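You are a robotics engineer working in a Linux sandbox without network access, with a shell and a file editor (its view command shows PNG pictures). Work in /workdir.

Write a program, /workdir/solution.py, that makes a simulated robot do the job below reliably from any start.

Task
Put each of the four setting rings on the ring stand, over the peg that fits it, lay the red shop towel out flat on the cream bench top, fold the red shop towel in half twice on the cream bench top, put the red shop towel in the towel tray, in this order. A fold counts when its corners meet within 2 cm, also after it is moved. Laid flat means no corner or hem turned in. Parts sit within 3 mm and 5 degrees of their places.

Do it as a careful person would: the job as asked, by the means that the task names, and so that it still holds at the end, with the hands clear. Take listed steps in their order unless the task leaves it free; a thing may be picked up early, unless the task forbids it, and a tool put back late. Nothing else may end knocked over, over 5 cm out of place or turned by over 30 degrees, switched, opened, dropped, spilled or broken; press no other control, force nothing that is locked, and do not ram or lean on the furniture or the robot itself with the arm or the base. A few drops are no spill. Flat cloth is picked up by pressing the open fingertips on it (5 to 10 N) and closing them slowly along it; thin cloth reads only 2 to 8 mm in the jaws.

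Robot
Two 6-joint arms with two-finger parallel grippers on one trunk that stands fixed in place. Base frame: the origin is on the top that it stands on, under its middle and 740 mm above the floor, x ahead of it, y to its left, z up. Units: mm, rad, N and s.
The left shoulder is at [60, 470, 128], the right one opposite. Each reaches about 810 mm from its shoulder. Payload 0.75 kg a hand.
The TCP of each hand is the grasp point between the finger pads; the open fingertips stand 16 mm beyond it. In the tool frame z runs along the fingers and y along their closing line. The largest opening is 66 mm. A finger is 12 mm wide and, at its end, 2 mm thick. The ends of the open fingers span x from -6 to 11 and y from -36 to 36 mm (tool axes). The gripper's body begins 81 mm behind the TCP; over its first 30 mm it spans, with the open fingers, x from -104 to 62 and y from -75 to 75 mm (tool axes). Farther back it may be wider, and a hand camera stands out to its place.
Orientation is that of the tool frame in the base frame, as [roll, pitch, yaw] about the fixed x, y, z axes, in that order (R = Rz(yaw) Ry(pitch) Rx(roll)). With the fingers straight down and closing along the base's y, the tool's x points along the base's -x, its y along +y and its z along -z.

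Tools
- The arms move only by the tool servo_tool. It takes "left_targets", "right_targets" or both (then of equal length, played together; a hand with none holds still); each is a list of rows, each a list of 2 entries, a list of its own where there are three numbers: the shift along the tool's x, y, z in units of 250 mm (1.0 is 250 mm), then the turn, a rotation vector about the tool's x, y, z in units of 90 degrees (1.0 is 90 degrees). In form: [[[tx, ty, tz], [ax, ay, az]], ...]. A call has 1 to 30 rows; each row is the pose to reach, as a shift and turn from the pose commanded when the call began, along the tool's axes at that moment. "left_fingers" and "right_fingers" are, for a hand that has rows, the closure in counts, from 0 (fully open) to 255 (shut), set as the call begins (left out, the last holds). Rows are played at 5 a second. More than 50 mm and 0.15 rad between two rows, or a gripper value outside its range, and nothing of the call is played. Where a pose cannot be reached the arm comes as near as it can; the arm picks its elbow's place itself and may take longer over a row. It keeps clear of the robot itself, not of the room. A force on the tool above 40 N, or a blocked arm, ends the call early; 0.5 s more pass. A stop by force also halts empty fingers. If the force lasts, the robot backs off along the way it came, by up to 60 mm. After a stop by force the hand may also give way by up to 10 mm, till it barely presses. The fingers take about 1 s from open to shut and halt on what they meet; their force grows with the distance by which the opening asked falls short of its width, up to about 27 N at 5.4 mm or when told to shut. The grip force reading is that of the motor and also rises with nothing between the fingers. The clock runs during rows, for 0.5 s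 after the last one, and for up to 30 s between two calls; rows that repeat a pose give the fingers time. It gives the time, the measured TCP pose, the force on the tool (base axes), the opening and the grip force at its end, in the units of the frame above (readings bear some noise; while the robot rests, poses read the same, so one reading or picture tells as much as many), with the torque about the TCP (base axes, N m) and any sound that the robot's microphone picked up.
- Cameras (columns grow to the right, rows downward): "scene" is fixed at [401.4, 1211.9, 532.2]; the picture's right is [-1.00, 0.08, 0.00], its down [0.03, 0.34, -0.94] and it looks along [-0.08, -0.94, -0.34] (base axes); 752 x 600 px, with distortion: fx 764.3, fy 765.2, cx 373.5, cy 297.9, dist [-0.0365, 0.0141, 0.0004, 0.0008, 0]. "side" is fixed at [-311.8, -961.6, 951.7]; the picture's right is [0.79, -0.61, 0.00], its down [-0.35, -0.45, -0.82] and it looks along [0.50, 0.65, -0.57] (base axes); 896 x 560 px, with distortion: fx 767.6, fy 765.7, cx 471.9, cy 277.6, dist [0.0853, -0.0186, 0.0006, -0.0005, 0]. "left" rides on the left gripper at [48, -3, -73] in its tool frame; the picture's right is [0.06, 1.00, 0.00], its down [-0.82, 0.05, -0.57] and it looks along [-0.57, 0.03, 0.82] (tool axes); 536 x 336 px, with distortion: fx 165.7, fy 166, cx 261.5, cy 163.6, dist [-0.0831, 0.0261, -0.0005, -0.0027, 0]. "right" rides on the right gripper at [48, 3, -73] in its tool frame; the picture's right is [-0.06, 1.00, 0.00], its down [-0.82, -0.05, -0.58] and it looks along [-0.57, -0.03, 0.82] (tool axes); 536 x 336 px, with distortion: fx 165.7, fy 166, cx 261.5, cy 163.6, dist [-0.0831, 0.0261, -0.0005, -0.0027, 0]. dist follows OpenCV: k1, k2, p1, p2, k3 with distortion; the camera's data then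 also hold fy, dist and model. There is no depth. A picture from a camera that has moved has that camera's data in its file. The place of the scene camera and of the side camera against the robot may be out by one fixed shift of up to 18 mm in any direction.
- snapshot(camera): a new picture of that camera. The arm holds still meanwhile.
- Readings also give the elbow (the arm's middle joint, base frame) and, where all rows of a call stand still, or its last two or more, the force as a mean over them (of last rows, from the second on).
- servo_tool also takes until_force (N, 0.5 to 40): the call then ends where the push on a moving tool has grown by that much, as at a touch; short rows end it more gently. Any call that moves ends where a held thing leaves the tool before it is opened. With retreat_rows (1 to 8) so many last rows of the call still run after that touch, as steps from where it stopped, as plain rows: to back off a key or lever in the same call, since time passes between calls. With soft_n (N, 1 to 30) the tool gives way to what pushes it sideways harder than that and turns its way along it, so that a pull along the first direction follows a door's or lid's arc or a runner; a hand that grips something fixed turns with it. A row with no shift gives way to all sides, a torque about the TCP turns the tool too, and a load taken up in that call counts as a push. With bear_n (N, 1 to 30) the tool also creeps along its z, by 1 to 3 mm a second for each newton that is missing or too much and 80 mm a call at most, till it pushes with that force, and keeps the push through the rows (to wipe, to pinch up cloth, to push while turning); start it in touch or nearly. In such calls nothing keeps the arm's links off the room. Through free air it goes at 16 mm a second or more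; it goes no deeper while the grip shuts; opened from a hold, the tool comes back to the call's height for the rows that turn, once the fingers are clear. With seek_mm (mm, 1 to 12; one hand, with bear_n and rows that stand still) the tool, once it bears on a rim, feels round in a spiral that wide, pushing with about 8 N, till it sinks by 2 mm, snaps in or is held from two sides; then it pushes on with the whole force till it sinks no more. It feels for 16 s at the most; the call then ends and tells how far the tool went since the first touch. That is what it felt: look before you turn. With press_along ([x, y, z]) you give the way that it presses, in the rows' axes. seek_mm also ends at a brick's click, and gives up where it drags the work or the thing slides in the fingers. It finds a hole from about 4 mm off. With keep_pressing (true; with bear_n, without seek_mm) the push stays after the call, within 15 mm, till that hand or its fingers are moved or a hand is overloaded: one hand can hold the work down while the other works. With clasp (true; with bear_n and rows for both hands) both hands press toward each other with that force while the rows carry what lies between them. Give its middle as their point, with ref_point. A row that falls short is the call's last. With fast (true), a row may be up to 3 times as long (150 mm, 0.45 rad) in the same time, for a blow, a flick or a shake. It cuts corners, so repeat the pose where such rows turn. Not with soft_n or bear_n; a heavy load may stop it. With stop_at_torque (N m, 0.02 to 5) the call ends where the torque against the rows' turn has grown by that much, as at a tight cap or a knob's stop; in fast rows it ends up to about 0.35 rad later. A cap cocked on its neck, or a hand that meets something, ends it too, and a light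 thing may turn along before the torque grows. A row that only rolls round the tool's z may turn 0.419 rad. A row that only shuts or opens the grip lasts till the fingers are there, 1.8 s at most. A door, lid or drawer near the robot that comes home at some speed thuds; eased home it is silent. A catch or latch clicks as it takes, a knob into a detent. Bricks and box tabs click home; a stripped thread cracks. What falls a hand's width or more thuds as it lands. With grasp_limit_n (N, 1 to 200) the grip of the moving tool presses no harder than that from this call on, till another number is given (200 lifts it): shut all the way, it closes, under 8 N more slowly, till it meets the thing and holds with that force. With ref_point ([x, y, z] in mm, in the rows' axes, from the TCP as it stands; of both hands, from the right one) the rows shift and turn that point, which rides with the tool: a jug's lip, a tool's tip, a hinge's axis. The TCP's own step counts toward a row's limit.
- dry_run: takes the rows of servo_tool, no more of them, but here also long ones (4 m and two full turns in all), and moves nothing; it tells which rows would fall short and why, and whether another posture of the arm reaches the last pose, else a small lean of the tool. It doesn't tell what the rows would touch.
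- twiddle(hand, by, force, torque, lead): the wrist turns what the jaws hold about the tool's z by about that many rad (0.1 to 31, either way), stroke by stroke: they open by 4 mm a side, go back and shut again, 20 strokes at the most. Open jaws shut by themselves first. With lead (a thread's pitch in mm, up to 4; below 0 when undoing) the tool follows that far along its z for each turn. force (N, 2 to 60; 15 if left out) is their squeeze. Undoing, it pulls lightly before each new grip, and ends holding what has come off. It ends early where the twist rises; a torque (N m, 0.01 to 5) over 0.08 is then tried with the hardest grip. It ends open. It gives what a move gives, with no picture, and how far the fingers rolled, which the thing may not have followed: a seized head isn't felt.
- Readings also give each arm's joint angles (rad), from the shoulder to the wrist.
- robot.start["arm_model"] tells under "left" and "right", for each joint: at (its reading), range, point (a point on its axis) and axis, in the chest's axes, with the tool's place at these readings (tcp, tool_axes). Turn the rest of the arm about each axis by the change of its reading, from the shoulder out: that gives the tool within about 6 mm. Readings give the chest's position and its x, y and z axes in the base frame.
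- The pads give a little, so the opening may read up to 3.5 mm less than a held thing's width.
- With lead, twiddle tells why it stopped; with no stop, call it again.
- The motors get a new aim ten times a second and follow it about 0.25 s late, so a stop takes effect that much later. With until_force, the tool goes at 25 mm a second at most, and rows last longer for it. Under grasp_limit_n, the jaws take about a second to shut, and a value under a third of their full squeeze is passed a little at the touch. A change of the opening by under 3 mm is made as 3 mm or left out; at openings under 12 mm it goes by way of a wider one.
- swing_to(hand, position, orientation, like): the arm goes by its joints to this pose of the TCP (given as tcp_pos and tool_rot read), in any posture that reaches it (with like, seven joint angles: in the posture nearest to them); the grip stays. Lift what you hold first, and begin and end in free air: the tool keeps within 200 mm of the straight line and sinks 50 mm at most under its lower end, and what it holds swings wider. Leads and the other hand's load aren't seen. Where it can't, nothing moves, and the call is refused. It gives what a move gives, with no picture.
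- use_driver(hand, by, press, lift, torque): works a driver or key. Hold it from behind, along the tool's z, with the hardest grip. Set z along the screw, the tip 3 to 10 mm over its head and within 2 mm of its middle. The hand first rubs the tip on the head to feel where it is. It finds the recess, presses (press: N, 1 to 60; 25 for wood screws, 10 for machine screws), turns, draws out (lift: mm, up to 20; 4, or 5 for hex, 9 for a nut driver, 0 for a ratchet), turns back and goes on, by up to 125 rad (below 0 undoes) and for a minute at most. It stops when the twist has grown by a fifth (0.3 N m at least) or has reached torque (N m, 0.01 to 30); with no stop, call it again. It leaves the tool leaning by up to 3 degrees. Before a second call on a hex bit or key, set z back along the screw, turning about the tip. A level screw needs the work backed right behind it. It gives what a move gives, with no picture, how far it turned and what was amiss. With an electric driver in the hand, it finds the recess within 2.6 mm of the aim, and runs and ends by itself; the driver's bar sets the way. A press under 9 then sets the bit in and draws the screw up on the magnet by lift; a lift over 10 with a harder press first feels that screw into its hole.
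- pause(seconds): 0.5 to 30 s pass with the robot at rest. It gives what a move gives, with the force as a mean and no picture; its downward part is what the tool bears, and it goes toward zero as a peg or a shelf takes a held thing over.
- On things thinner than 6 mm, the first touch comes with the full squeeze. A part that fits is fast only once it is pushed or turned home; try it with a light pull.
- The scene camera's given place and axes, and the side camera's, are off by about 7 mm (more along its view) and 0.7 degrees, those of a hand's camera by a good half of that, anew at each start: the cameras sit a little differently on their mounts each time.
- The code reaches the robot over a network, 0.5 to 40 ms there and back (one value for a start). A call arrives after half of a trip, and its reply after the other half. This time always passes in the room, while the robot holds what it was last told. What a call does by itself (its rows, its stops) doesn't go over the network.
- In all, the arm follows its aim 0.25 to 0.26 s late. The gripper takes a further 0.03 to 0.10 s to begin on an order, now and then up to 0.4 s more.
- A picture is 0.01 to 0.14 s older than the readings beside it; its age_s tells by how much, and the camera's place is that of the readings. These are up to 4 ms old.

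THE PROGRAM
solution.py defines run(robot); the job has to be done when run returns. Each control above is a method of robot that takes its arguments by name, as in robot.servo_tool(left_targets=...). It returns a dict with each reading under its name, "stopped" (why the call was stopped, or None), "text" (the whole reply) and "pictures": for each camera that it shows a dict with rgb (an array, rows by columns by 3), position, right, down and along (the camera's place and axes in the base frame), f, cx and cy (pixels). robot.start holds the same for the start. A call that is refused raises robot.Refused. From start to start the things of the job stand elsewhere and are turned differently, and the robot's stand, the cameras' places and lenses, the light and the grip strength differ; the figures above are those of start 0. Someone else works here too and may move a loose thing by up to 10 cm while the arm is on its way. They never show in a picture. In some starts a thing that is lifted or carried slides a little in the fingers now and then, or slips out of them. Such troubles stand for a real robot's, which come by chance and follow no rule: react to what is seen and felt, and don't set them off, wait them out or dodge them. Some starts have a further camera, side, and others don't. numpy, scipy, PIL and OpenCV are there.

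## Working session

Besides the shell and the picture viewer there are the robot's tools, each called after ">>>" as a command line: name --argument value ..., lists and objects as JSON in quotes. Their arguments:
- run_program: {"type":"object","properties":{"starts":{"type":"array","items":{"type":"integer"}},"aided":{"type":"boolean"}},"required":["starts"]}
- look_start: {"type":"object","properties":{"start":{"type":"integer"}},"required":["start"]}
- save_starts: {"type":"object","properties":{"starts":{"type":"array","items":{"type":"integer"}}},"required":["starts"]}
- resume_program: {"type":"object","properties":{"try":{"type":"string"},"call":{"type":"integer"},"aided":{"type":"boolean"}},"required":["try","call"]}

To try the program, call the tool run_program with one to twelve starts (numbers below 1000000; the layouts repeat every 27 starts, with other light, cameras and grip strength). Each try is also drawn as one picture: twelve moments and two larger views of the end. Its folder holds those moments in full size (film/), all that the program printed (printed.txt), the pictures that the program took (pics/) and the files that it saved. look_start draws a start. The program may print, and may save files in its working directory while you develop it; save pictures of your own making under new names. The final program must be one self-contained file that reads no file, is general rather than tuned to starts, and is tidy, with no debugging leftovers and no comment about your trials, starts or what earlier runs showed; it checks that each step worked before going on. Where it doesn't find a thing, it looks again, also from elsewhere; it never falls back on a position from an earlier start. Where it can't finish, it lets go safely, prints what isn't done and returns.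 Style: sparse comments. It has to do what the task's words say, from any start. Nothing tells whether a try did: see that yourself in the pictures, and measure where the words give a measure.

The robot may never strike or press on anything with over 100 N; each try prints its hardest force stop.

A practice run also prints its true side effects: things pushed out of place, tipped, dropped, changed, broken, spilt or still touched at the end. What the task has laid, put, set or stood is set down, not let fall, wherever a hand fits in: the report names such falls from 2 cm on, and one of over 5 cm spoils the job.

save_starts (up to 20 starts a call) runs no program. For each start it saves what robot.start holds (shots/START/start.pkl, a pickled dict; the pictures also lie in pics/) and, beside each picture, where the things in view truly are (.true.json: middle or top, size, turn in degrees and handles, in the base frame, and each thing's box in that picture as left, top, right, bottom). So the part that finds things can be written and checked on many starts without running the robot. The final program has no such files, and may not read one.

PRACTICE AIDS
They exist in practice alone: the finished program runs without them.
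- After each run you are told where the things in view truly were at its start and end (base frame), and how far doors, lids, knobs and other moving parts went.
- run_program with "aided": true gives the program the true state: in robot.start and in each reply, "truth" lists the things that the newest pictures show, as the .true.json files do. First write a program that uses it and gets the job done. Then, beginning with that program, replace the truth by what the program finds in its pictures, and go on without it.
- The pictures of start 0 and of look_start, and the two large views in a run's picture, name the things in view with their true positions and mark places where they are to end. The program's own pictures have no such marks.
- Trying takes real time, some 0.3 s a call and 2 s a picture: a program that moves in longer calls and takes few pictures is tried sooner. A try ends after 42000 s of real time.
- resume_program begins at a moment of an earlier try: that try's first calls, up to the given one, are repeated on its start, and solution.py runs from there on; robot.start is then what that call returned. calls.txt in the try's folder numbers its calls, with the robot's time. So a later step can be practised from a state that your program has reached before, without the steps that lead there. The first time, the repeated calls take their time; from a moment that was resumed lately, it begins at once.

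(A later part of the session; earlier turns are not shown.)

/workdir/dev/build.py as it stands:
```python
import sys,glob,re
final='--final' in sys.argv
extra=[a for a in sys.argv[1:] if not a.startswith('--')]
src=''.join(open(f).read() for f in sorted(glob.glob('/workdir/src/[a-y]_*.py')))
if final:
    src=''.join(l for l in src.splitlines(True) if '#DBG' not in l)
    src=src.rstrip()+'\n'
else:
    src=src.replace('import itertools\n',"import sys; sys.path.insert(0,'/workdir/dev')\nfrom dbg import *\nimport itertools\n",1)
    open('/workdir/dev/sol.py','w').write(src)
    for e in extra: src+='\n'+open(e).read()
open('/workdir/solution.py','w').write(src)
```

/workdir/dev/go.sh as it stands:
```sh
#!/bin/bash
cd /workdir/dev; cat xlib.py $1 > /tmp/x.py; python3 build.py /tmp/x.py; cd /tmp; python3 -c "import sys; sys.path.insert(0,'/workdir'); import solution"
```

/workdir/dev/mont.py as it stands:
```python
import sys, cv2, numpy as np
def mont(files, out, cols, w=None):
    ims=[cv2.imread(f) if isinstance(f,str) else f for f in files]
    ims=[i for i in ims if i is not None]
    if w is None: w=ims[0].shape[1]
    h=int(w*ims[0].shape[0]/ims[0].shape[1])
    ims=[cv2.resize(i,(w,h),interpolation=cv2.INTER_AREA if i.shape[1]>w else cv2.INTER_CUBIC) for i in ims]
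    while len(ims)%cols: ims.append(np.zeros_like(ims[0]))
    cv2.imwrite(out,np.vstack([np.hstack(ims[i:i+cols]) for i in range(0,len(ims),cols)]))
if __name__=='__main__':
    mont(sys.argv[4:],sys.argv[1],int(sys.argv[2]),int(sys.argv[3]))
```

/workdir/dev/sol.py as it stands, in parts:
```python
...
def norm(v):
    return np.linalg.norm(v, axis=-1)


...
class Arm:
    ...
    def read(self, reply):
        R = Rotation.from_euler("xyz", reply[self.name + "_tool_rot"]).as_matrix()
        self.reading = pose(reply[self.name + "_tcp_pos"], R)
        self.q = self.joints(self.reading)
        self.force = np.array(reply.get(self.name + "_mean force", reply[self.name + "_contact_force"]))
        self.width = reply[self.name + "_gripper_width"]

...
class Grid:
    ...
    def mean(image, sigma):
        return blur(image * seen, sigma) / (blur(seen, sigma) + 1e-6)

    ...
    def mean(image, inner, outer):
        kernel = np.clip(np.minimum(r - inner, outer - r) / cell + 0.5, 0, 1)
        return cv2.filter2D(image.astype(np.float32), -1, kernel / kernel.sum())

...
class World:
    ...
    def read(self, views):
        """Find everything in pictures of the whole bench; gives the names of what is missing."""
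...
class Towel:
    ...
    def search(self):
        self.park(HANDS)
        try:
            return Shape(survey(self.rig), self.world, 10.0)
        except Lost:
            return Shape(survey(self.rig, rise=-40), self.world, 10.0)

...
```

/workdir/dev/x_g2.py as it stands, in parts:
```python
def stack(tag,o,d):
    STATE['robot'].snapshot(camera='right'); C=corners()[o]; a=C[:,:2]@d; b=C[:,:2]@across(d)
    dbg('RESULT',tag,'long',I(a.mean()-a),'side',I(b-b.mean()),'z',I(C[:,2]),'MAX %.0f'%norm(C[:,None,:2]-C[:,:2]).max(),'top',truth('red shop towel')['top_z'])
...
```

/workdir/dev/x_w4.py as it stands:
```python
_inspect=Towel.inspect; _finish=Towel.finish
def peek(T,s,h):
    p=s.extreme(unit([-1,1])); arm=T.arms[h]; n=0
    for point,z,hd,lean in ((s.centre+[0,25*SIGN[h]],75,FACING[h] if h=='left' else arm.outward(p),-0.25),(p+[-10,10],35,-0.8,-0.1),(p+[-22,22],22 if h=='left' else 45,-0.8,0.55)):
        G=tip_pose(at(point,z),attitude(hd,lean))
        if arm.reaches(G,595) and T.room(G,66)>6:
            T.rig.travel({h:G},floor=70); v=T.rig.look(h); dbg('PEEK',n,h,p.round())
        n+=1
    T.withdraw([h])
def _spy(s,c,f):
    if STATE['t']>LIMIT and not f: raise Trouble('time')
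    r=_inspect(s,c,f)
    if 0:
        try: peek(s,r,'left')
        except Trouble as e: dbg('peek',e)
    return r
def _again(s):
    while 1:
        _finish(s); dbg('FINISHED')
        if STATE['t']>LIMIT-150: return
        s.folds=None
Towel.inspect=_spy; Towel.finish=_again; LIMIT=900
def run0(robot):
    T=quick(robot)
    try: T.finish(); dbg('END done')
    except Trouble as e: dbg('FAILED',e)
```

>>> resume_program --try "145_start307" --call 215 --aided true

```text
start 307: the program ran to its end; ended at 385 s after 53 calls; force stops 0; side effects: none; picture: runs/157_start307/film.png
truly, at the start (base frame, mm): ring stand middle [523.0, 306.0, 21.0], turned 7.0 degrees; tiny setting ring middle [628.0, -235.0, 8.0], turned -108.0 degrees; small setting ring middle [564.0, -315.0, 8.0], turned 28.0 degrees; middle setting ring middle [498.0, -215.0, 8.0], turned 88.0 degrees; large setting ring middle [581.0, -113.0, 8.0], turned 62.0 degrees; red shop towel middle [303.0, 429.0, 20.0], its own corners [[286.0, 424.0, 1.0], [237.0, 378.0, 16.0], [253.0, 390.0, 19.0], [338.0, 532.0, 1.0]], 22% lying open; cream bench top top [335.0, 30.0, 0.0], turned -90.0 degrees; towel tray top [320.0, -320.0, 4.0], turned -90.0 degrees; towel tray middle [320.0, -320.0, 15.0], turned -90.0 degrees
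truly, at the end (base frame, mm): ring stand middle [523.0, 306.0, 21.0], turned 7.0 degrees; tiny setting ring middle [628.0, -235.0, 8.0], turned -108.0 degrees; small setting ring middle [564.0, -315.0, 8.0], turned 28.0 degrees; middle setting ring middle [498.0, -215.0, 8.0], turned 88.0 degrees; large setting ring middle [581.0, -113.0, 8.0], turned 62.0 degrees; red shop towel middle [277.0, 29.0, 1.0], its own corners [[438.0, -122.0, 1.0], [122.0, -132.0, 2.0], [116.0, 182.0, 1.0], [424.0, 192.0, 7.0]], 99% lying open; cream bench top top [335.0, 30.0, 0.0], turned -90.0 degrees; towel tray top [320.0, -320.0, 4.0], turned -90.0 degrees; towel tray middle [320.0, -320.0, 15.0], turned -90.0 degrees
```

```bash
cd /workdir; python3 dev/seq.py 157; grep -E "  n |CRASH|Error" -A0 runs/157_start307/log.txt | cut -c1-170; tail -5 runs/157_start307/log.txt | cut -c1-200; python3 dev/mont.py /tmp/m.png 5 280 runs/157_start307/*_n.png runs/157_start307/*_shape.png
```

```text
157_start307 .99 (.2 .0 .-3 B19/21/13) |un227 cr 1.0 (.2 .1 .-1 .4) |sq251 1.0 (.3 .0 .-2 .5) FLAT
[231 349s]   n [[410, -149, 1], [96, -109, 2], [132, 195, 1], [423, 148, 21]]
[233 351s]   n [[410, -149, 1], [96, -109, 2], [132, 195, 1], [434, 162, 2]]
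[237 354s]   n [[413, -146, 1], [102, -102, 2], [141, 204, 1], [418, 149, 0]]
[239 355s]   n [[413, -146, 1], [102, -102, 2], [141, 204, 1], [437, 168, 0]]
[268 385s] shape area 1.02 len [307, 312, 313, 310] bow [4, 5, 1, 3] corners [[115, 181], [122, -131], [435, -120], [422, 190]] | true [[438, -122, 1], [122, -132, 2], [116, 182, 1], [424, 192, 7]] 0.
[268 385s] CORNERS .3/1/3 .5/2/0 .6/1/-2 .3/7/5
[268 385s] STAGE flat near [314, 314, 308, 308] max 443 open 0.99 | seen [308, 307, 309, 314] lacks 7 strays 4 area 1.019 | [[438, -122, 1], [122, -132, 2], [116, 182, 1], [424, 192, 7]]
[268 385s] KEEP flat
[268 385s] checkpoint 268 06:20:37
```

```bash
cd /workdir && bash dev/go.sh x_w4.py
```

```text
(no output)
```

>>> run_program --starts '[523,526,534,550,553,561,577,580,588,604,607,615]' --aided true

```text
start 523: the program ran to its end; ended at 753 s after 538 calls; force stops 0; side effects: none; picture: runs/158_start523/film.png
truly, at the start (base frame, mm): ring stand middle [523.0, 306.0, 21.0], turned 7.0 degrees; tiny setting ring middle [628.0, -235.0, 8.0], turned -108.0 degrees; small setting ring middle [564.0, -315.0, 8.0], turned 28.0 degrees; middle setting ring middle [498.0, -215.0, 8.0], turned 88.0 degrees; large setting ring middle [581.0, -113.0, 8.0], turned 62.0 degrees; red shop towel middle [303.0, 429.0, 20.0], its own corners [[286.0, 424.0, 1.0], [237.0, 378.0, 16.0], [253.0, 390.0, 19.0], [338.0, 532.0, 1.0]], 22% lying open; cream bench top top [335.0, 30.0, 0.0], turned -90.0 degrees; towel tray top [320.0, -320.0, 4.0], turned -90.0 degrees; towel tray middle [320.0, -320.0, 15.0], turned -90.0 degrees
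truly, at the end (base frame, mm): ring stand middle [523.0, 306.0, 21.0], turned 7.0 degrees; tiny setting ring middle [628.0, -235.0, 8.0], turned -108.0 degrees; small setting ring middle [564.0, -315.0, 8.0], turned 28.0 degrees; middle setting ring middle [498.0, -215.0, 8.0], turned 88.0 degrees; large setting ring middle [589.0, -113.0, 8.0], turned 62.0 degrees; red shop towel middle [319.0, -334.0, 8.0], its own corners [[246.0, -258.0, 10.0], [248.0, -261.0, 8.0], [245.0, -259.0, 17.0], [248.0, -256.0, 11.0]], 26% lying open; cream bench top top [335.0, 30.0, 0.0], turned -90.0 degrees; towel tray top [320.0, -320.0, 4.0], turned -90.0 degrees; towel tray middle [320.0, -320.0, 15.0], turned -90.0 degrees

start 526: the program ran to its end; ended at 959 s after 601 calls; force stops 0; side effects: none; picture: runs/158_start526/film.png
truly, at the start (base frame, mm): ring stand middle [579.0, 304.0, 21.0], turned -146.0 degrees; tiny setting ring middle [404.0, -546.0, 8.0], turned -106.0 degrees; small setting ring middle [540.0, -369.0, 8.0], turned -37.0 degrees; middle setting ring middle [526.0, -223.0, 8.0], turned -151.0 degrees; large setting ring middle [652.0, -296.0, 8.0], turned -109.0 degrees; red shop towel middle [265.0, 337.0, 17.0], its own corners [[238.0, 333.0, 1.0], [201.0, 272.0, 7.0], [188.0, 291.0, 29.0], [381.0, 425.0, 1.0]], 24% lying open; cream bench top top [335.0, 30.0, 0.0], turned -90.0 degrees; towel tray top [320.0, -320.0, 4.0], turned -90.0 degrees; towel tray middle [320.0, -320.0, 15.0], turned -90.0 degrees
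truly, at the end (base frame, mm): ring stand middle [579.0, 304.0, 21.0], turned -146.0 degrees; tiny setting ring middle [404.0, -546.0, 8.0], turned -106.0 degrees; small setting ring middle [540.0, -369.0, 8.0], turned -37.0 degrees; middle setting ring middle [526.0, -223.0, 8.0], turned -151.0 degrees; large setting ring middle [652.0, -296.0, 8.0], turned -109.0 degrees; red shop towel middle [440.0, 53.0, 12.0], its own corners [[503.0, 121.0, 1.0], [442.0, 207.0, 1.0], [275.0, 80.0, 1.0], [472.0, -93.0, 1.0]], 48% lying open; cream bench top top [335.0, 30.0, 0.0], turned -90.0 degrees; towel tray top [320.0, -320.0, 4.0], turned -90.0 degrees; towel tray middle [320.0, -320.0, 15.0], turned -90.0 degrees

start 534: the program ran to its end; ended at 986 s after 626 calls; force stops 0; side effects: none; picture: runs/158_start534/film.png
truly, at the start (base frame, mm): ring stand middle [521.0, 284.0, 21.0], turned -60.0 degrees; tiny setting ring middle [607.0, 20.0, 8.0], turned -121.0 degrees; small setting ring middle [561.0, -173.0, 8.0], turned 176.0 degrees; middle setting ring middle [539.0, -287.0, 8.0], turned 64.0 degrees; large setting ring middle [554.0, -81.0, 8.0], turned -105.0 degrees; red shop towel middle [285.0, 348.0, 17.0], its own corners [[265.0, 345.0, 1.0], [212.0, 300.0, 18.0], [229.0, 296.0, 18.0], [356.0, 419.0, 1.0]], 26% lying open; cream bench top top [335.0, 30.0, 0.0], turned -90.0 degrees; towel tray top [320.0, -320.0, 4.0], turned -90.0 degrees; towel tray middle [320.0, -320.0, 15.0], turned -90.0 degrees
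truly, at the end (base frame, mm): ring stand middle [521.0, 284.0, 21.0], turned -60.0 degrees; tiny setting ring middle [607.0, 20.0, 8.0], turned -121.0 degrees; small setting ring middle [561.0, -173.0, 8.0], turned 176.0 degrees; middle setting ring middle [539.0, -287.0, 8.0], turned 64.0 degrees; large setting ring middle [563.0, -80.0, 8.0], turned -103.0 degrees; red shop towel middle [411.0, 77.0, 5.0], its own corners [[475.0, 40.0, 9.0], [486.0, -113.0, 2.0], [221.0, 12.0, 1.0], [367.0, 137.0, 3.0]], 67% lying open; cream bench top top [335.0, 30.0, 0.0], turned -90.0 degrees; towel tray top [320.0, -320.0, 4.0], turned -90.0 degrees; towel tray middle [320.0, -320.0, 15.0], turned -90.0 degrees

start 550: the program ran to its end; ended at 772 s after 492 calls; force stops 0; side effects: none; picture: runs/158_start550/film.png
truly, at the start (base frame, mm): ring stand middle [523.0, 306.0, 21.0], turned 7.0 degrees; tiny setting ring middle [628.0, -235.0, 8.0], turned -108.0 degrees; small setting ring middle [564.0, -315.0, 8.0], turned 28.0 degrees; middle setting ring middle [498.0, -215.0, 8.0], turned 88.0 degrees; large setting ring middle [581.0, -113.0, 8.0], turned 62.0 degrees; red shop towel middle [303.0, 429.0, 20.0], its own corners [[286.0, 424.0, 1.0], [237.0, 378.0, 16.0], [253.0, 390.0, 19.0], [338.0, 532.0, 1.0]], 22% lying open; cream bench top top [335.0, 30.0, 0.0], turned -90.0 degrees; towel tray top [320.0, -320.0, 4.0], turned -90.0 degrees; towel tray middle [320.0, -320.0, 15.0], turned -90.0 degrees
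truly, at the end (base frame, mm): ring stand middle [523.0, 306.0, 21.0], turned 7.0 degrees; tiny setting ring middle [628.0, -235.0, 8.0], turned -108.0 degrees; small setting ring middle [564.0, -315.0, 8.0], turned 28.0 degrees; middle setting ring middle [498.0, -215.0, 8.0], turned 88.0 degrees; large setting ring middle [593.0, -113.0, 8.0], turned 61.0 degrees; red shop towel middle [320.0, -331.0, 8.0], its own corners [[245.0, -258.0, 13.0], [245.0, -263.0, 10.0], [253.0, -257.0, 25.0], [251.0, -255.0, 15.0]], 27% lying open; cream bench top top [335.0, 30.0, 0.0], turned -90.0 degrees; towel tray top [320.0, -320.0, 4.0], turned -90.0 degrees; towel tray middle [320.0, -320.0, 15.0], turned -90.0 degrees

start 553: the program ran to its end; ended at 938 s after 605 calls; force stops 0; side effects: none; picture: runs/158_start553/film.png
truly, at the start (base frame, mm): ring stand middle [579.0, 304.0, 21.0], turned -146.0 degrees; tiny setting ring middle [404.0, -546.0, 8.0], turned -106.0 degrees; small setting ring middle [540.0, -369.0, 8.0], turned -37.0 degrees; middle setting ring middle [526.0, -223.0, 8.0], turned -151.0 degrees; large setting ring middle [652.0, -296.0, 8.0], turned -109.0 degrees; red shop towel middle [265.0, 337.0, 17.0], its own corners [[238.0, 333.0, 1.0], [201.0, 272.0, 7.0], [188.0, 291.0, 29.0], [381.0, 425.0, 1.0]], 24% lying open; cream bench top top [335.0, 30.0, 0.0], turned -90.0 degrees; towel tray top [320.0, -320.0, 4.0], turned -90.0 degrees; towel tray middle [320.0, -320.0, 15.0], turned -90.0 degrees
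truly, at the end (base frame, mm): ring stand middle [579.0, 304.0, 21.0], turned -146.0 degrees; tiny setting ring middle [404.0, -546.0, 8.0], turned -106.0 degrees; small setting ring middle [540.0, -369.0, 8.0], turned -37.0 degrees; middle setting ring middle [526.0, -223.0, 8.0], turned -151.0 degrees; large setting ring middle [652.0, -296.0, 8.0], turned -109.0 degrees; red shop towel middle [406.0, 43.0, 2.0], its own corners [[515.0, 199.0, 3.0], [288.0, 155.0, 1.0], [254.0, -111.0, 2.0], [502.0, -106.0, 15.0]], 89% lying open; cream bench top top [335.0, 30.0, 0.0], turned -90.0 degrees; towel tray top [320.0, -320.0, 4.0], turned -90.0 degrees; towel tray middle [320.0, -320.0, 15.0], turned -90.0 degrees

start 561: the program ran to its end; ended at 953 s after 631 calls; force stops 0; side effects: none; picture: runs/158_start561/film.png
truly, at the start (base frame, mm): ring stand middle [521.0, 284.0, 21.0], turned -60.0 degrees; tiny setting ring middle [607.0, 20.0, 8.0], turned -121.0 degrees; small setting ring middle [561.0, -173.0, 8.0], turned 176.0 degrees; middle setting ring middle [539.0, -287.0, 8.0], turned 64.0 degrees; large setting ring middle [554.0, -81.0, 8.0], turned -105.0 degrees; red shop towel middle [285.0, 348.0, 17.0], its own corners [[265.0, 345.0, 1.0], [212.0, 300.0, 18.0], [229.0, 296.0, 18.0], [356.0, 419.0, 1.0]], 26% lying open; cream bench top top [335.0, 30.0, 0.0], turned -90.0 degrees; towel tray top [320.0, -320.0, 4.0], turned -90.0 degrees; towel tray middle [320.0, -320.0, 15.0], turned -90.0 degrees
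truly, at the end (base frame, mm): ring stand middle [538.0, 288.0, 21.0], turned -53.0 degrees; tiny setting ring middle [607.0, 20.0, 8.0], turned -121.0 degrees; small setting ring middle [561.0, -173.0, 8.0], turned 176.0 degrees; middle setting ring middle [539.0, -287.0, 8.0], turned 64.0 degrees; large setting ring middle [594.0, -70.0, 8.0], turned -94.0 degrees; red shop towel middle [448.0, 49.0, 9.0], its own corners [[397.0, 65.0, 1.0], [521.0, 148.0, 1.0], [294.0, 112.0, 4.0], [441.0, -138.0, 1.0]], 50% lying open; cream bench top top [335.0, 30.0, 0.0], turned -90.0 degrees; towel tray top [320.0, -320.0, 4.0], turned -90.0 degrees; towel tray middle [320.0, -320.0, 15.0], turned -90.0 degrees

start 577: the program ran to its end; ended at 1072 s after 700 calls; force stops 0; side effects: none; picture: runs/158_start577/film.png
truly, at the start (base frame, mm): ring stand middle [523.0, 306.0, 21.0], turned 7.0 degrees; tiny setting ring middle [628.0, -235.0, 8.0], turned -108.0 degrees; small setting ring middle [564.0, -315.0, 8.0], turned 28.0 degrees; middle setting ring middle [498.0, -215.0, 8.0], turned 88.0 degrees; large setting ring middle [581.0, -113.0, 8.0], turned 62.0 degrees; red shop towel middle [303.0, 429.0, 20.0], its own corners [[286.0, 424.0, 1.0], [237.0, 378.0, 16.0], [253.0, 390.0, 19.0], [338.0, 532.0, 1.0]], 22% lying open; cream bench top top [335.0, 30.0, 0.0], turned -90.0 degrees; towel tray top [320.0, -320.0, 4.0], turned -90.0 degrees; towel tray middle [320.0, -320.0, 15.0], turned -90.0 degrees
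truly, at the end (base frame, mm): ring stand middle [523.0, 306.0, 21.0], turned 7.0 degrees; tiny setting ring middle [628.0, -235.0, 8.0], turned -108.0 degrees; small setting ring middle [564.0, -315.0, 8.0], turned 28.0 degrees; middle setting ring middle [498.0, -215.0, 8.0], turned 88.0 degrees; large setting ring middle [586.0, -116.0, 8.0], turned 61.0 degrees; red shop towel middle [321.0, -332.0, 8.0], its own corners [[250.0, -255.0, 11.0], [254.0, -254.0, 12.0], [245.0, -257.0, 15.0], [249.0, -261.0, 8.0]], 27% lying open; cream bench top top [335.0, 30.0, 0.0], turned -90.0 degrees; towel tray top [320.0, -320.0, 4.0], turned -90.0 degrees; towel tray middle [320.0, -320.0, 15.0], turned -90.0 degrees

start 580: the program ran to its end; ended at 857 s after 559 calls; force stops 0; side effects: none; picture: runs/158_start580/film.png
truly, at the start (base frame, mm): ring stand middle [579.0, 304.0, 21.0], turned -146.0 degrees; tiny setting ring middle [404.0, -546.0, 8.0], turned -106.0 degrees; small setting ring middle [540.0, -369.0, 8.0], turned -37.0 degrees; middle setting ring middle [526.0, -223.0, 8.0], turned -151.0 degrees; large setting ring middle [652.0, -296.0, 8.0], turned -109.0 degrees; red shop towel middle [265.0, 337.0, 17.0], its own corners [[238.0, 333.0, 1.0], [201.0, 272.0, 7.0], [188.0, 291.0, 29.0], [381.0, 425.0, 1.0]], 24% lying open; cream bench top top [335.0, 30.0, 0.0], turned -90.0 degrees; towel tray top [320.0, -320.0, 4.0], turned -90.0 degrees; towel tray middle [320.0, -320.0, 15.0], turned -90.0 degrees
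truly, at the end (base frame, mm): ring stand middle [579.0, 304.0, 21.0], turned -146.0 degrees; tiny setting ring middle [404.0, -546.0, 8.0], turned -106.0 degrees; small setting ring middle [540.0, -369.0, 8.0], turned -37.0 degrees; middle setting ring middle [526.0, -223.0, 8.0], turned -151.0 degrees; large setting ring middle [652.0, -296.0, 8.0], turned -109.0 degrees; red shop towel middle [318.0, -334.0, 8.0], its own corners [[245.0, -257.0, 7.0], [246.0, -255.0, 8.0], [245.0, -259.0, 20.0], [247.0, -261.0, 5.0]], 26% lying open; cream bench top top [335.0, 30.0, 0.0], turned -90.0 degrees; towel tray top [320.0, -320.0, 4.0], turned -90.0 degrees; towel tray middle [320.0, -320.0, 15.0], turned -90.0 degrees

start 588: the program ran to its end; ended at 909 s after 485 calls; force stops 0; side effects: none; picture: runs/158_start588/film.png
truly, at the start (base frame, mm): ring stand middle [521.0, 284.0, 21.0], turned -60.0 degrees; tiny setting ring middle [607.0, 20.0, 8.0], turned -121.0 degrees; small setting ring middle [561.0, -173.0, 8.0], turned 176.0 degrees; middle setting ring middle [539.0, -287.0, 8.0], turned 64.0 degrees; large setting ring middle [554.0, -81.0, 8.0], turned -105.0 degrees; red shop towel middle [285.0, 348.0, 17.0], its own corners [[265.0, 345.0, 1.0], [212.0, 300.0, 18.0], [229.0, 296.0, 18.0], [356.0, 419.0, 1.0]], 26% lying open; cream bench top top [335.0, 30.0, 0.0], turned -90.0 degrees; towel tray top [320.0, -320.0, 4.0], turned -90.0 degrees; towel tray middle [320.0, -320.0, 15.0], turned -90.0 degrees
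truly, at the end (base frame, mm): ring stand middle [521.0, 284.0, 21.0], turned -60.0 degrees; tiny setting ring middle [607.0, 20.0, 8.0], turned -121.0 degrees; small setting ring middle [561.0, -173.0, 8.0], turned 176.0 degrees; middle setting ring middle [539.0, -287.0, 8.0], turned 64.0 degrees; large setting ring middle [554.0, -81.0, 8.0], turned -105.0 degrees; red shop towel middle [257.0, 41.0, 2.0], its own corners [[415.0, 200.0, 1.0], [117.0, 183.0, 16.0], [106.0, -114.0, 10.0], [386.0, -94.0, 1.0]], 97% lying open; cream bench top top [335.0, 30.0, 0.0], turned -90.0 degrees; towel tray top [320.0, -320.0, 4.0], turned -90.0 degrees; towel tray middle [320.0, -320.0, 15.0], turned -90.0 degrees

start 604: the program ran to its end; ended at 926 s after 590 calls; force stops 0; side effects: none; picture: runs/158_start604/film.png
truly, at the start (base frame, mm): ring stand middle [523.0, 306.0, 21.0], turned 7.0 degrees; tiny setting ring middle [628.0, -235.0, 8.0], turned -108.0 degrees; small setting ring middle [564.0, -315.0, 8.0], turned 28.0 degrees; middle setting ring middle [498.0, -215.0, 8.0], turned 88.0 degrees; large setting ring middle [581.0, -113.0, 8.0], turned 62.0 degrees; red shop towel middle [303.0, 429.0, 20.0], its own corners [[286.0, 424.0, 1.0], [237.0, 378.0, 16.0], [253.0, 390.0, 19.0], [338.0, 532.0, 1.0]], 22% lying open; cream bench top top [335.0, 30.0, 0.0], turned -90.0 degrees; towel tray top [320.0, -320.0, 4.0], turned -90.0 degrees; towel tray middle [320.0, -320.0, 15.0], turned -90.0 degrees
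truly, at the end (base frame, mm): ring stand middle [523.0, 306.0, 21.0], turned 7.0 degrees; tiny setting ring middle [628.0, -235.0, 8.0], turned -108.0 degrees; small setting ring middle [564.0, -315.0, 8.0], turned 28.0 degrees; middle setting ring middle [498.0, -215.0, 8.0], turned 88.0 degrees; large setting ring middle [594.0, -113.0, 8.0], turned 62.0 degrees; red shop towel middle [401.0, 29.0, 3.0], its own corners [[539.0, 191.0, 14.0], [305.0, 137.0, 1.0], [252.0, -129.0, 2.0], [553.0, -112.0, 10.0]], 90% lying open; cream bench top top [335.0, 30.0, 0.0], turned -90.0 degrees; towel tray top [320.0, -320.0, 4.0], turned -90.0 degrees; towel tray middle [320.0, -320.0, 15.0], turned -90.0 degrees

start 607: the program ran to its end; ended at 994 s after 634 calls; force stops 0; side effects: none; picture: runs/158_start607/film.png
truly, at the start (base frame, mm): ring stand middle [579.0, 304.0, 21.0], turned -146.0 degrees; tiny setting ring middle [404.0, -546.0, 8.0], turned -106.0 degrees; small setting ring middle [540.0, -369.0, 8.0], turned -37.0 degrees; middle setting ring middle [526.0, -223.0, 8.0], turned -151.0 degrees; large setting ring middle [652.0, -296.0, 8.0], turned -109.0 degrees; red shop towel middle [265.0, 337.0, 17.0], its own corners [[238.0, 333.0, 1.0], [201.0, 272.0, 7.0], [188.0, 291.0, 29.0], [381.0, 425.0, 1.0]], 24% lying open; cream bench top top [335.0, 30.0, 0.0], turned -90.0 degrees; towel tray top [320.0, -320.0, 4.0], turned -90.0 degrees; towel tray middle [320.0, -320.0, 15.0], turned -90.0 degrees
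truly, at the end (base frame, mm): ring stand middle [579.0, 304.0, 21.0], turned -146.0 degrees; tiny setting ring middle [404.0, -546.0, 8.0], turned -106.0 degrees; small setting ring middle [540.0, -369.0, 8.0], turned -37.0 degrees; middle setting ring middle [526.0, -223.0, 8.0], turned -151.0 degrees; large setting ring middle [652.0, -296.0, 8.0], turned -109.0 degrees; red shop towel middle [319.0, -336.0, 8.0], its own corners [[245.0, -270.0, 5.0], [250.0, -258.0, 5.0], [243.0, -258.0, 6.0], [244.0, -263.0, 9.0]], 26% lying open; cream bench top top [335.0, 30.0, 0.0], turned -90.0 degrees; towel tray top [320.0, -320.0, 4.0], turned -90.0 degrees; towel tray middle [320.0, -320.0, 15.0], turned -90.0 degrees

start 615: the program ran to its end; ended at 936 s after 628 calls; force stops 0; side effects: none; picture: runs/158_start615/film.png
truly, at the start (base frame, mm): ring stand middle [521.0, 284.0, 21.0], turned -60.0 degrees; tiny setting ring middle [607.0, 20.0, 8.0], turned -121.0 degrees; small setting ring middle [561.0, -173.0, 8.0], turned 176.0 degrees; middle setting ring middle [539.0, -287.0, 8.0], turned 64.0 degrees; large setting ring middle [554.0, -81.0, 8.0], turned -105.0 degrees; red shop towel middle [285.0, 348.0, 17.0], its own corners [[265.0, 345.0, 1.0], [212.0, 300.0, 18.0], [229.0, 296.0, 18.0], [356.0, 419.0, 1.0]], 26% lying open; cream bench top top [335.0, 30.0, 0.0], turned -90.0 degrees; towel tray top [320.0, -320.0, 4.0], turned -90.0 degrees; towel tray middle [320.0, -320.0, 15.0], turned -90.0 degrees
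truly, at the end (base frame, mm): ring stand middle [521.0, 284.0, 21.0], turned -60.0 degrees; tiny setting ring middle [607.0, 20.0, 8.0], turned -121.0 degrees; small setting ring middle [561.0, -173.0, 8.0], turned 176.0 degrees; middle setting ring middle [539.0, -287.0, 8.0], turned 64.0 degrees; large setting ring middle [559.0, -79.0, 8.0], turned -104.0 degrees; red shop towel middle [469.0, 80.0, 16.0], its own corners [[394.0, 15.0, 8.0], [434.0, 25.0, 1.0], [388.0, 39.0, 3.0], [387.0, 42.0, 13.0]], 18% lying open; cream bench top top [335.0, 30.0, 0.0], turned -90.0 degrees; towel tray top [320.0, -320.0, 4.0], turned -90.0 degrees; towel tray middle [320.0, -320.0, 15.0], turned -90.0 degrees
```

```bash
cd /workdir; python3 dev/seq.py 158
```

```text
158_start523 .23 | U139 .46 .60  | L171 t13 .55 | U195 .39 .63  | L229 t12 .97 (.-2 B36/29/14 B3/16/6 A74/3/20) |un253 .99 (.-2 B36/29/14 B7/16/6 A67/3/15) |un275 .99 (.-2 B36/29/14 B7/16/6 A64/3/13) |un297 cr .99 (.-2 B9/12/5 B5/16/7 A64/3/15) |un321 cr .99 (.-2 B8/16/7 .0 B65/4/14) |un345 cr 1.0 (.-1 .2 .-0 A66/3/16) FLIP | L381 t03 .89 (.0 B35/14/12 B32/10/4 B26/34/20) |un397 cr .90 (.1 B38/12/12 B34/10/5 .3)  | L430 t12 1.0 (.0 B5/11/2 .3 .2) |sq454 1.0 (.1 .2 .2 .1) FLAT .53 | STEP1@493 [11,11,10,10] .26 | STEP2@521 [7,8,7,7] .27 | STEP3@538 [3,4,7,3] [538 753s] END done
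158_start526 .24 | U138 .27 .64  | L173 t23 1.0 (B13/5/5 .3 .1 .3) |sq197 1.0 (.4 .2 .2 .3) FLAT .52 | STEP1@233 [4,5,5,4] .25 | STEP2@261 [6,12,9,6] | U269 .41 .54  | L303 t03 .82  | L330 t12 1.0 (.3 .3 .3 .1) |sq354 1.0 (.3 .3 .2 .1) FLAT .53 | STEP1@393 [6,6,4,4] !miss .52 | STEP1@407 [11,11,3,3] .26 | STEP2@435 [7,7,10,10] .27 | STEP3@454 [2,2,2,2] .26 | U526 .29 | U544 .36 .44 | U578 .30 [601 959s] FAILED time
158_start534 .26 | U138 .34 .65  | L173 t23 .99 (.4 .2 .1 A44/3/15) |un194 .99 (.3 .2 .2 A44/1/16) FLIP | L222 t23 .89 (B29/7/4 A37/3/8 .2 B44/22/18) |un238 cr .90 (B30/7/4 A34/3/8 .1 B13/19/11) |un262 cr .90 (B30/7/4 B29/8/9 .2 .3)  | L295 t01 1.0 (.4 B10/10/5 .-2 .2) |sq316 1.0 (.5 B11/5/4 .1 .2) |sq333 1.0 (.4 .4 .2 .2) FLAT .53 | STEP1@369 [8,3,3,8] .27 | STEP2@397 [8,8,12,12] | U405 .15 redraw .16 !the towel is out of r .14 | U430 .17 redraw .18 !the towel is out of r .23 | U456 .42 .62  | L488 t12 1.0 (.-2 .4 .2 .2) |sq509 1.0 (.-1 .3 .2 .3) |sq526 1.0 (.0 .3 .3 .3) FLAT .53 | STEP1@562 [25,25,13,13] .30 | STEP2@590 [21,4,4,21] | U598 .23 redraw .30 [626 986s] FAILED time
158_start550 .23 | U139 .40 .53  | L181 t01 .68  !miss .66  | L219 t03 1.0 (.4 A31/1/10 .1 .2) |un240 cr 1.0 (.4 A24/1/10 .2 .3) FLIP | L273 t12 .90 (B12/21/2 B19/17/9 .2 B31/11/4) |un289 cr .90 (B15/23/4 .5 .2 B32/11/4)  | L322 t03 .85  | L346 t12 .85 FLIP | L370 t03 1.0 (.3 .3 B6/18/5 .3) FLAT .51 | STEP1@405 [4,4,16,16] !miss .51 | STEP1@419 [4,4,16,16] !miss .51 | STEP1@433 [4,4,17,17] !miss .51 | STEP1@447 [4,4,17,17] .26 | STEP2@475 [14,16,12,12] .27 | STEP3@492 [6,6,10,7] [492 772s] END done
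158_start553 .24 | U138 .30 .57  | L174 t12 .80  | L198 t23 .92 FLIP | L222 t23 .90 (A19/2/2 A34/3/9 .3 B9/12/10) |un238 cr .90 (A19/3/1 A35/3/9 .3 .4)  | L271 t01 1.0 (.6 .2 .3 B4/11/6) |un292 cr 1.0 (B6/10/6 .2 .4 B6/11/6) |un316 cr 1.0 (.6 .2 .4 .7) FLAT .53 | STEP1@359 [11,1,1,11] .26 | STEP2@387 [2,2,11,12] .27 | STEP3@404 [2,2,8,13] .26 | U476 .19 | U493 .20 redraw .34 .64  | L532 t12 .92  | L557 t03 .92 FLIP !miss .93 FLIP | L598 t12 [605 938s] FAILED time
158_start561 .25 | U138 .44 .69  | L178 t23 .99 (.4 .1 .2 A23/1/8) |un202 1.0 (.4 .2 .2 A17/1/12) FLIP | L233 t23 .80  | L255 t01 .90  !miss .91  | L293 t23 1.0 (.3 A15/2/-0 .3 B25/15/12) |un317 cr 1.0 (.3 A13/3/-0 .2 B6/11/7) |un344 cr 1.0 (.4 A15/3/0 .3 B6/11/8) |sq371 !a corner of the towel 1.0 FLIP | L386 t01 .93 (.3 .1 B21/16/4 B26/17/6)  | L414 t23 1.0 (.3 A13/2/2 .2 .4) |sq438 1.0 (.3 .4 .2 .4) |sq458 1.0 (.1 .4 .2 .4) FLAT .52 | STEP1@497 [6,10,10,6] .26 | STEP2@525 [16,14,14,22] | U533 .22 redraw .19 .35 | U571 .34 .43 | U607 .36 [631 953s] FAILED time
158_start577 .23 | U139 .36 .54  | L182 t01 .70  | L206 t03 1.0 (.3 .0 .3 B14/11/10) |un227 cr 1.0 (.3 .-0 .3 .4) FLAT .52 | STEP1@270 [15,15,12,12] .25 | STEP2@298 [11,11,11,11] .27 | STEP3@315 [4,5,10,4] .26 | U387 .21 | U405 .33 .49  | L440 t23 .89  | L464 t01 .88 FLIP | L488 t23 .88 (B28/8/4 A32/3/8 .2 .7) |un507 cr .91 (B31/7/5 A34/3/8 .3 .3)  | L540 t01 1.0 (.4 B4/14/5 .-1 .4) |sq561 1.0 (.5 B5/13/6 .1 .2) |un578 cr 1.0 (.4 .4 .2 .3) |sq602 1.0 (.4 .4 .2 .3) |sq619 1.0 (.4 .4 .2 .3) FLAT .53 | STEP1@655 [6,6,6,6] .26 | STEP2@683 [4,4,12,12] .27 | STEP3@700 [4,4,7,7] [700 1072s] END done
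158_start580 .24 | U138 .43 .54  | L172 t12 .84  | L196 t03 1.0 (.4 A14/1/1 .1 .2) |sq220 1.0 (.3 .2 .1 .2) FLAT .53 | STEP1@256 [6,6,7,7] .26 | STEP2@284 [10,5,5,7] .27 | STEP3@301 [7,4,4,4] .26 | U373 .22 | U390 .24 .38 | U423 .37 .62  | L457 t01 1.0 (.3 .1 .3 .1) |sq478 1.0 (.3 .1 .3 .0) FLAT .52 | STEP1@514 [3,8,8,3] .26 | STEP2@542 [3,3,8,10] .27 | STEP3@559 [2,2,13,5] [559 856s] END done
158_start588 .26 | U138 .39 | U173 .38 | U206 .29 redraw .34 .45  | L247 t03 .55  | L271 t03 .57 !miss .57 | U307 .36 !stopped (right hand): .34 | U338 .23 .42 | U373 .41 .48  !miss .48  | L421 t12 .51 | U444 .38 .48  | L476 t03 [485 909s] FAILED time
158_start604 .23 | U139 .38 .55  | L172 t03 .85  | L196 t12 .77  | L220 t03 1.0 (.4 .2 .-0 A49/1/14) |un241 1.0 (.3 .1 .1 A45/1/13) FLIP | L269 t03 .81  | L288 t12 .89  | L312 t03 .90 FLIP | L336 t12 .80  | L355 t03 1.0 (.5 .-0 .3 .5) |sq376 1.0 (B3/10/6 .0 .2 B5/10/6) |un393 cr 1.0 (B3/10/6 .1 .3 .7) |un417 cr 1.0 (.3 .1 .2 .7) FLAT .52 | STEP1@460 [9,9,10,10] .29 | STEP2@488 [33,17,17,33] | U496 .29 redraw .26 .74  | L535 t12 .89  | L559 t03 .85 FLIP | L583 t12 [590 926s] FAILED time
158_start607 .24 | U138 .38 .59  | L173 t23 .94 (A17/1/3 A31/1/12 .1 .2) |un194 cr .96 (A21/1/3 A21/1/3 .1 .3) |sq221 .96 (.2 A21/1/4 .1 .1) |sq238 1.0 (.3 .2 .2 .3) FLAT .52 | STEP1@274 [3,8,8,3] .26 | STEP2@302 [3,11,3,7] .27 | STEP3@319 [2,7,6,2] .26 | U391 .25 | U409 .22 redraw .31 .40 | U447 .27 .60 | U480 .42 .63  | L515 t12 .99 (.1 .3 B11/18/5 .1) |sq536 1.0 (.2 .4 B12/17/5 .1) |sq553 1.0 (.2 .4 B9/16/5 .0) FLAT .53 | STEP1@589 [6,6,9,9] .26 | STEP2@617 [13,7,7,9] .27 | STEP3@634 [8,7,6,6] [634 994s] END done
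158_start615 .26 | U138 .37 .67  | L174 t23 .92 FLIP | L201 t23 .90 (B39/6/4 B33/5/9 .2 B17/20/12) |un220 cr .90 (B39/5/3 B33/5/8 .2 .5)  | L253 t01 1.0 (.2 .3 .3 .4) |sq277 1.0 (.2 B12/4/3 .2 B2/10/5) FLAT .52 | STEP1@313 [12,3,3,12] .26 | STEP2@341 [4,4,13,16] .27 | STEP3@358 [4,4,6,11] .26 | U430 .22 | U448 .35 .60  | L480 t23 .99 (A18/1/4 .2 .5 .9) |un504 cr 1.0 (.3 .2 .4 .3) |sq528 1.0 (.3 .1 .4 .3) FLAT .53 | STEP1@564 [9,12,12,9] !miss .52 | STEP1@578 [6,13,13,6] .26 | STEP2@606 [11,13,7,7] | U614 .23 redraw .17 !the towel is out of r [628 936s] FAILED time
```

```bash
cd /workdir && cp -r src src_bak158; cat dev/f2.py; python3 dev/f2.py 158 | cut -c1-330
```

```text
import sys,re,glob
for d in sorted(sum([glob.glob('runs/%s_*'%a) for a in sys.argv[1:]],[])):
    c=0; on=0
    for l in open(d+'/log.txt').read().splitlines():
        g=lambda k:re.search(k+r' (\S+)',l)[1]; n=l.split()[0][1:] if l.strip() else ''
        if 'STACK before' in l: print('\n'+d[-3:]+'@'+n,end=' '); c=0; on=1
        elif 'STACK raised' in l: print('w'+re.search(r'\[(\S+), (\S+)\] long',l)[2],g('side'),end=' ')
        elif 'STACK carried' in l:
            c+=1
            if c==1: print('hang',g('side'),g(' z'),end=' ')
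        elif 'STACK released' in l: print('rel',g('long'),g('side'),'=',g('MAX'),end=' ')
        elif on and re.search('STAGE step[23]',l): m=re.search(r'max (\d+).*seen \[(.*?)\] lacks (\d+) strays (\d+)',l); print('|',l.split()[3][-1]+':',m[1],'L%d l%s s%s'%(max(eval(m[2])),m[3],m[4]),end=' ')
        elif on and 'TROUBLE' in l: print('!',end='')
        elif 'spread' in l: on=0
print()

523@493 w3.6 [1,2,-2,-1] hang [-1,2,1,-2] [32,25,28,40] rel [-7,0,7,0] [1,0,2,-3] = 14 | 2: 14 L158 l6 s4 | 3: 10 L163 l3 s2 
526@233 w2.6 [-3,-1,3,1] hang [-3,-8,9,3] [28,20,24,31] rel [-7,1,4,1] [3,-7,3,0] = 13 | 2: 13 L163 l13 s13 
526@393 !
526@407 w3.6 [-1,-3,4,0] hang [-1,-5,8,-2] [26,26,17,34] rel [-13,-3,11,5] [-4,-3,5,2] = 27 | 2: 27 L163 l12 s11 | 3: 18 L165 l10 s8 
534@369 w3.8 [2,2,0,-4] hang [0,10,1,-11] [19,10,14,29] rel [-15,11,9,-4] [-4,10,2,-7] = 30 | 2: 30 L167 l11 s13 
534@562 w3.0 [-4,4,13,-12] hang [-33,33,44,-44] [23,1,1,29] rel [-18,16,20,-18] [-27,37,37,-48] = 93 | 2: 93 L209 l41 s308 
550@405 !
550@419 !
550@433 !
550@447 w5.9 [-7,-6,5,8] hang [-4,-5,4,5] [31,25,27,35] rel [-9,3,6,0] [4,-7,0,2] = 16 | 2: 28 L160 l7 s6 | 3: 18 L162 l6 s2 
553@359 w6.2 [-1,-1,1,1] hang [-2,1,4,-3] [29,25,25,40] rel [-7,4,5,-1] [-3,0,1,1] = 13 | 2: 15 L156 l5 s4 | 3: 17 L163 l7 s4 
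561@497 w3.4 [2,-1,2,-4] hang [8,-6,7,-10] [33,34,24,40] rel [-13,-12,20,4] [7,-7,7,-6] = 35 | 2: 36 L165 l20 s21 
577@270 w3.0 [-11,1,5,6] hang [-1,6,4,-9] [26,15,26,36] rel [-14,-3,9,7] [-1,-1,3,-1] = 23 | 2: 24 L159 l8 s3 | 3: 14 L165 l6 s4 
577@655 w4.4 [-5,-3,5,2] hang [-3,5,5,-8] [33,23,30,38] rel [-11,6,6,-1] [-1,2,6,-6] = 18 | 2: 18 L162 l11 s9 | 3: 10 L164 l6 s3 
580@256 w3.3 [1,1,1,-2] hang [0,4,3,-6] [27,22,21,35] rel [-9,4,6,0] [-1,5,0,-4] = 15 | 2: 15 L158 l5 s3 | 3: 9 L163 l3 s2 
580@514 w3.3 [-3,-1,3,1] hang [1,2,-1,-2] [30,25,32,41] rel [-8,2,4,2] [3,-1,0,-2] = 12 | 2: 14 L160 l6 s3 | 3: 15 L162 l4 s2 
604@460 w2.1 [-9,-2,8,3] hang [-29,30,29,-31] [30,1,1,36] rel [-23,-1,30,-7] [-33,26,36,-28] = 87 | 2: 87 L180 l28 s100 
607@274 w4.2 [-4,-5,6,3] hang [-2,0,3,-1] [29,19,21,30] rel [-9,2,6,1] [3,-3,1,-2] = 15 | 2: 16 L159 l5 s3 | 3: 9 L162 l3 s2 
607@589 w3.3 [2,2,-1,-2] hang [1,4,2,-6] [31,28,23,42] rel [-11,4,8,0] [1,5,-1,-5] = 19 | 2: 19 L159 l5 s3 | 3: 13 L165 l2 s2 
615@313 w3.8 [3,2,-1,-5] hang [-1,3,3,-6] [21,18,17,33] rel [-7,7,6,-5] [1,4,1,-5] = 14 | 2: 20 L157 l7 s4 | 3: 14 L164 l4 s2 
615@564 !
615@578 w3.5 [-6,3,0,4] hang [1,3,0,-4] [24,21,25,35] rel [-7,5,6,-3] [1,4,1,-6] = 13 | 2: 16 L168 l13 s13 
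```

```bash
cd /workdir && cat > dev/f3.py <<'E'
import sys,re,glob,numpy as np
R=[];S=[]
for d in sorted(sum([glob.glob('runs/%s_*'%a) for a in sys.argv[1:]],[])):
    for l in open(d+'/log.txt').read().splitlines():
        g=lambda k:eval(re.search(k+r' (\S+)',l)[1])
        if 'STACK released' in l: r=[g('long'),g('side'),g(' z')]; n=l.split()[0]; R.append(r)
        if 'STACK stowed' in l: s=[g('long'),g('side'),g(' z')]; S.append([r,s]); print(d[5:]+n,str(r).replace(' ',''),'->',str(s).replace(' ',''))
S=np.array(S); R=np.array(R); R=R[np.ptp(R[:,0],axis=1)<32]
np.set_printoptions(precision=1,suppress=True)
print(np.median(S,0),(S[:,1]-S[:,0]).std(0))
for b in range(-1,6):
    P=np.stack([R[:,0]+b*np.array([1,1,-1,-1]),R[:,1],R[:,2]],-1); m=np.linalg.norm(P[:,None]-P[:,:,None],axis=-1).max((1,2)); print(b,m.mean().round(1),(m>19.5).sum(),len(m))
E
python3 dev/f3.py 146 147 158
```

```text
146_start415[366 [[-6,2,4,0],[3,-1,-1,-1],[1,2,4,4]] -> [[-4,2,2,0],[2,0,-1,0],[5,6,8,10]]
146_start426[238 [[-4,1,3,1],[4,-5,2,0],[1,4,9,9]] -> [[-5,1,1,2],[1,-4,1,2],[5,8,13,15]]
146_start442[279 [[-4,4,1,-1],[5,1,-1,-4],[1,2,3,5]] -> [[-3,2,2,-1],[2,1,0,-2],[5,6,8,9]]
146_start445[400 [[-7,1,6,1],[1,-2,3,-3],[1,5,6,9]] -> [[-6,1,3,1],[0,-2,4,-1],[5,9,10,13]]
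146_start469[379 [[-8,3,6,-2],[-2,0,3,0],[1,3,7,8]] -> [[-6,1,4,1],[-2,-1,2,1],[5,8,11,13]]
146_start472[238 [[-8,2,5,1],[5,-6,2,0],[1,3,5,8]] -> [[-5,2,2,1],[0,-5,2,4],[5,7,10,12]]
146_start472[527 [[-6,2,1,2],[0,2,-1,-2],[1,3,5,10]] -> [[-5,0,1,4],[-2,1,-1,1],[6,7,9,15]]
146_start480[289 [[-6,3,2,1],[3,-1,2,-4],[1,3,9,9]] -> [[-3,1,0,3],[2,-1,0,-1],[5,8,12,15]]
146_start496[281 [[-7,3,5,-1],[0,2,2,-3],[1,1,2,11]] -> [[-3,1,3,0],[0,0,2,-3],[5,7,7,15]]
147_start540[592 [[-8,0,4,3],[1,5,-4,-3],[1,2,3,5]] -> [[1,1,2,-4],[1,4,-2,-3],[5,7,11,12]]
147_start541[627 [[-9,5,4,0],[-2,5,-1,-2],[1,2,4,11]] -> [[-4,3,2,-2],[0,4,-2,-1],[5,7,10,16]]
147_start542[462 [[-10,3,3,3],[5,0,-1,-3],[1,1,3,5]] -> [[-4,1,2,1],[3,-1,-1,-1],[5,6,8,11]]
147_start543[1282 [[-7,1,4,1],[-1,2,1,-1],[1,2,3,4]] -> [[-4,1,2,2],[-5,2,1,3],[5,7,8,13]]
147_start544[460 [[-7,6,2,0],[2,3,0,-4],[2,7,8,9]] -> [[-4,3,1,0],[1,2,-1,-2],[6,12,12,14]]
147_start545[1271 [[-9,2,7,1],[2,4,-2,-3],[1,2,5,5]] -> [[-5,2,3,1],[0,3,-2,0],[5,6,10,11]]
147_start546[1559 [[-8,2,7,-1],[4,1,-2,-4],[1,3,4,5]] -> [[-3,3,6,-5],[0,1,1,-2],[5,7,11,11]]
147_start547[466 [[-7,0,4,3],[0,-1,3,-1],[1,3,4,5]] -> [[-4,-1,3,2],[-1,-2,3,0],[5,7,9,10]]
147_start548[957 [[-10,-2,9,3],[5,0,-3,-2],[1,5,5,8]] -> [[-6,-3,6,3],[2,-1,-1,1],[6,10,12,13]]
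147_start549[874 [[-19,4,9,6],[19,-8,-8,-3],[1,1,4,10]] -> [[-3,1,2,-1],[7,-4,-4,1],[5,5,9,15]]
147_start551[1784 [[-8,-3,8,3],[-1,-5,5,1],[1,2,18,17]] -> [[-3,5,3,-6],[-5,-2,12,-4],[6,9,31,13]]
147_start552[645 [[-3,4,7,-7],[5,2,1,-7],[1,2,4,11]] -> [[-1,4,4,-6],[3,1,1,-5],[5,7,8,17]]
158_start523[518 [[-7,0,7,0],[1,0,2,-3],[3,6,6,12]] -> [[-2,0,3,-1],[1,-1,1,-2],[8,10,11,17]]
158_start526[432 [[-13,-3,11,5],[-4,-3,5,2],[1,1,5,7]] -> [[-7,-5,7,5],[-5,-5,4,5],[5,6,10,11]]
158_start550[472 [[-9,3,6,0],[4,-7,0,2],[2,6,18,28]] -> [[-4,1,3,1],[-4,-3,3,5],[10,13,15,25]]
158_start553[384 [[-7,4,5,-1],[-3,0,1,1],[1,2,4,14]] -> [[-5,2,3,-1],[-4,-1,0,4],[5,6,7,19]]
158_start577[295 [[-14,-3,9,7],[-1,-1,3,-1],[1,1,2,12]] -> [[-1,2,0,-1],[-1,1,1,-1],[5,6,9,19]]
158_start577[680 [[-11,6,6,-1],[-1,2,6,-6],[7,7,7,12]] -> [[-4,2,3,0],[0,0,4,-4],[8,11,12,15]]
158_start580[281 [[-9,4,6,0],[-1,5,0,-4],[1,2,3,4]] -> [[-5,1,3,1],[-1,3,-2,1],[5,6,8,10]]
158_start580[539 [[-8,2,4,2],[3,-1,0,-2],[1,3,4,11]] -> [[-3,1,3,-1],[1,-1,0,-1],[5,7,8,20]]
158_start607[299 [[-9,2,6,1],[3,-3,1,-2],[1,3,5,6]] -> [[-5,0,3,2],[1,-3,2,1],[5,7,10,11]]
158_start607[614 [[-11,4,8,0],[1,5,-1,-5],[1,1,1,4]] -> [[-8,4,4,-1],[-1,5,-2,-2],[5,5,6,9]]
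158_start615[338 [[-7,7,6,-5],[1,4,1,-5],[1,1,4,15]] -> [[-3,3,3,-3],[1,2,-1,-3],[5,6,9,18]]
[[[-8.   2.   6.   1. ]
  [ 1.   0.   1.  -2.5]
  [ 1.   2.   4.   9. ]]

 [[-4.   1.   3.   0. ]
  [ 0.  -0.5  0.5 -1. ]
  [ 5.   7.  10.  13. ]]] [[3.3 2.3 1.9 3. ]
 [2.6 1.6 1.9 1.7]
 [0.9 0.8 2.3 2.5]]
-1 19.8 13 40
0 18.4 12 40
1 17.4 11 40
2 16.8 12 40
3 16.5 10 40
4 16.8 10 40
5 17.7 9 40
```

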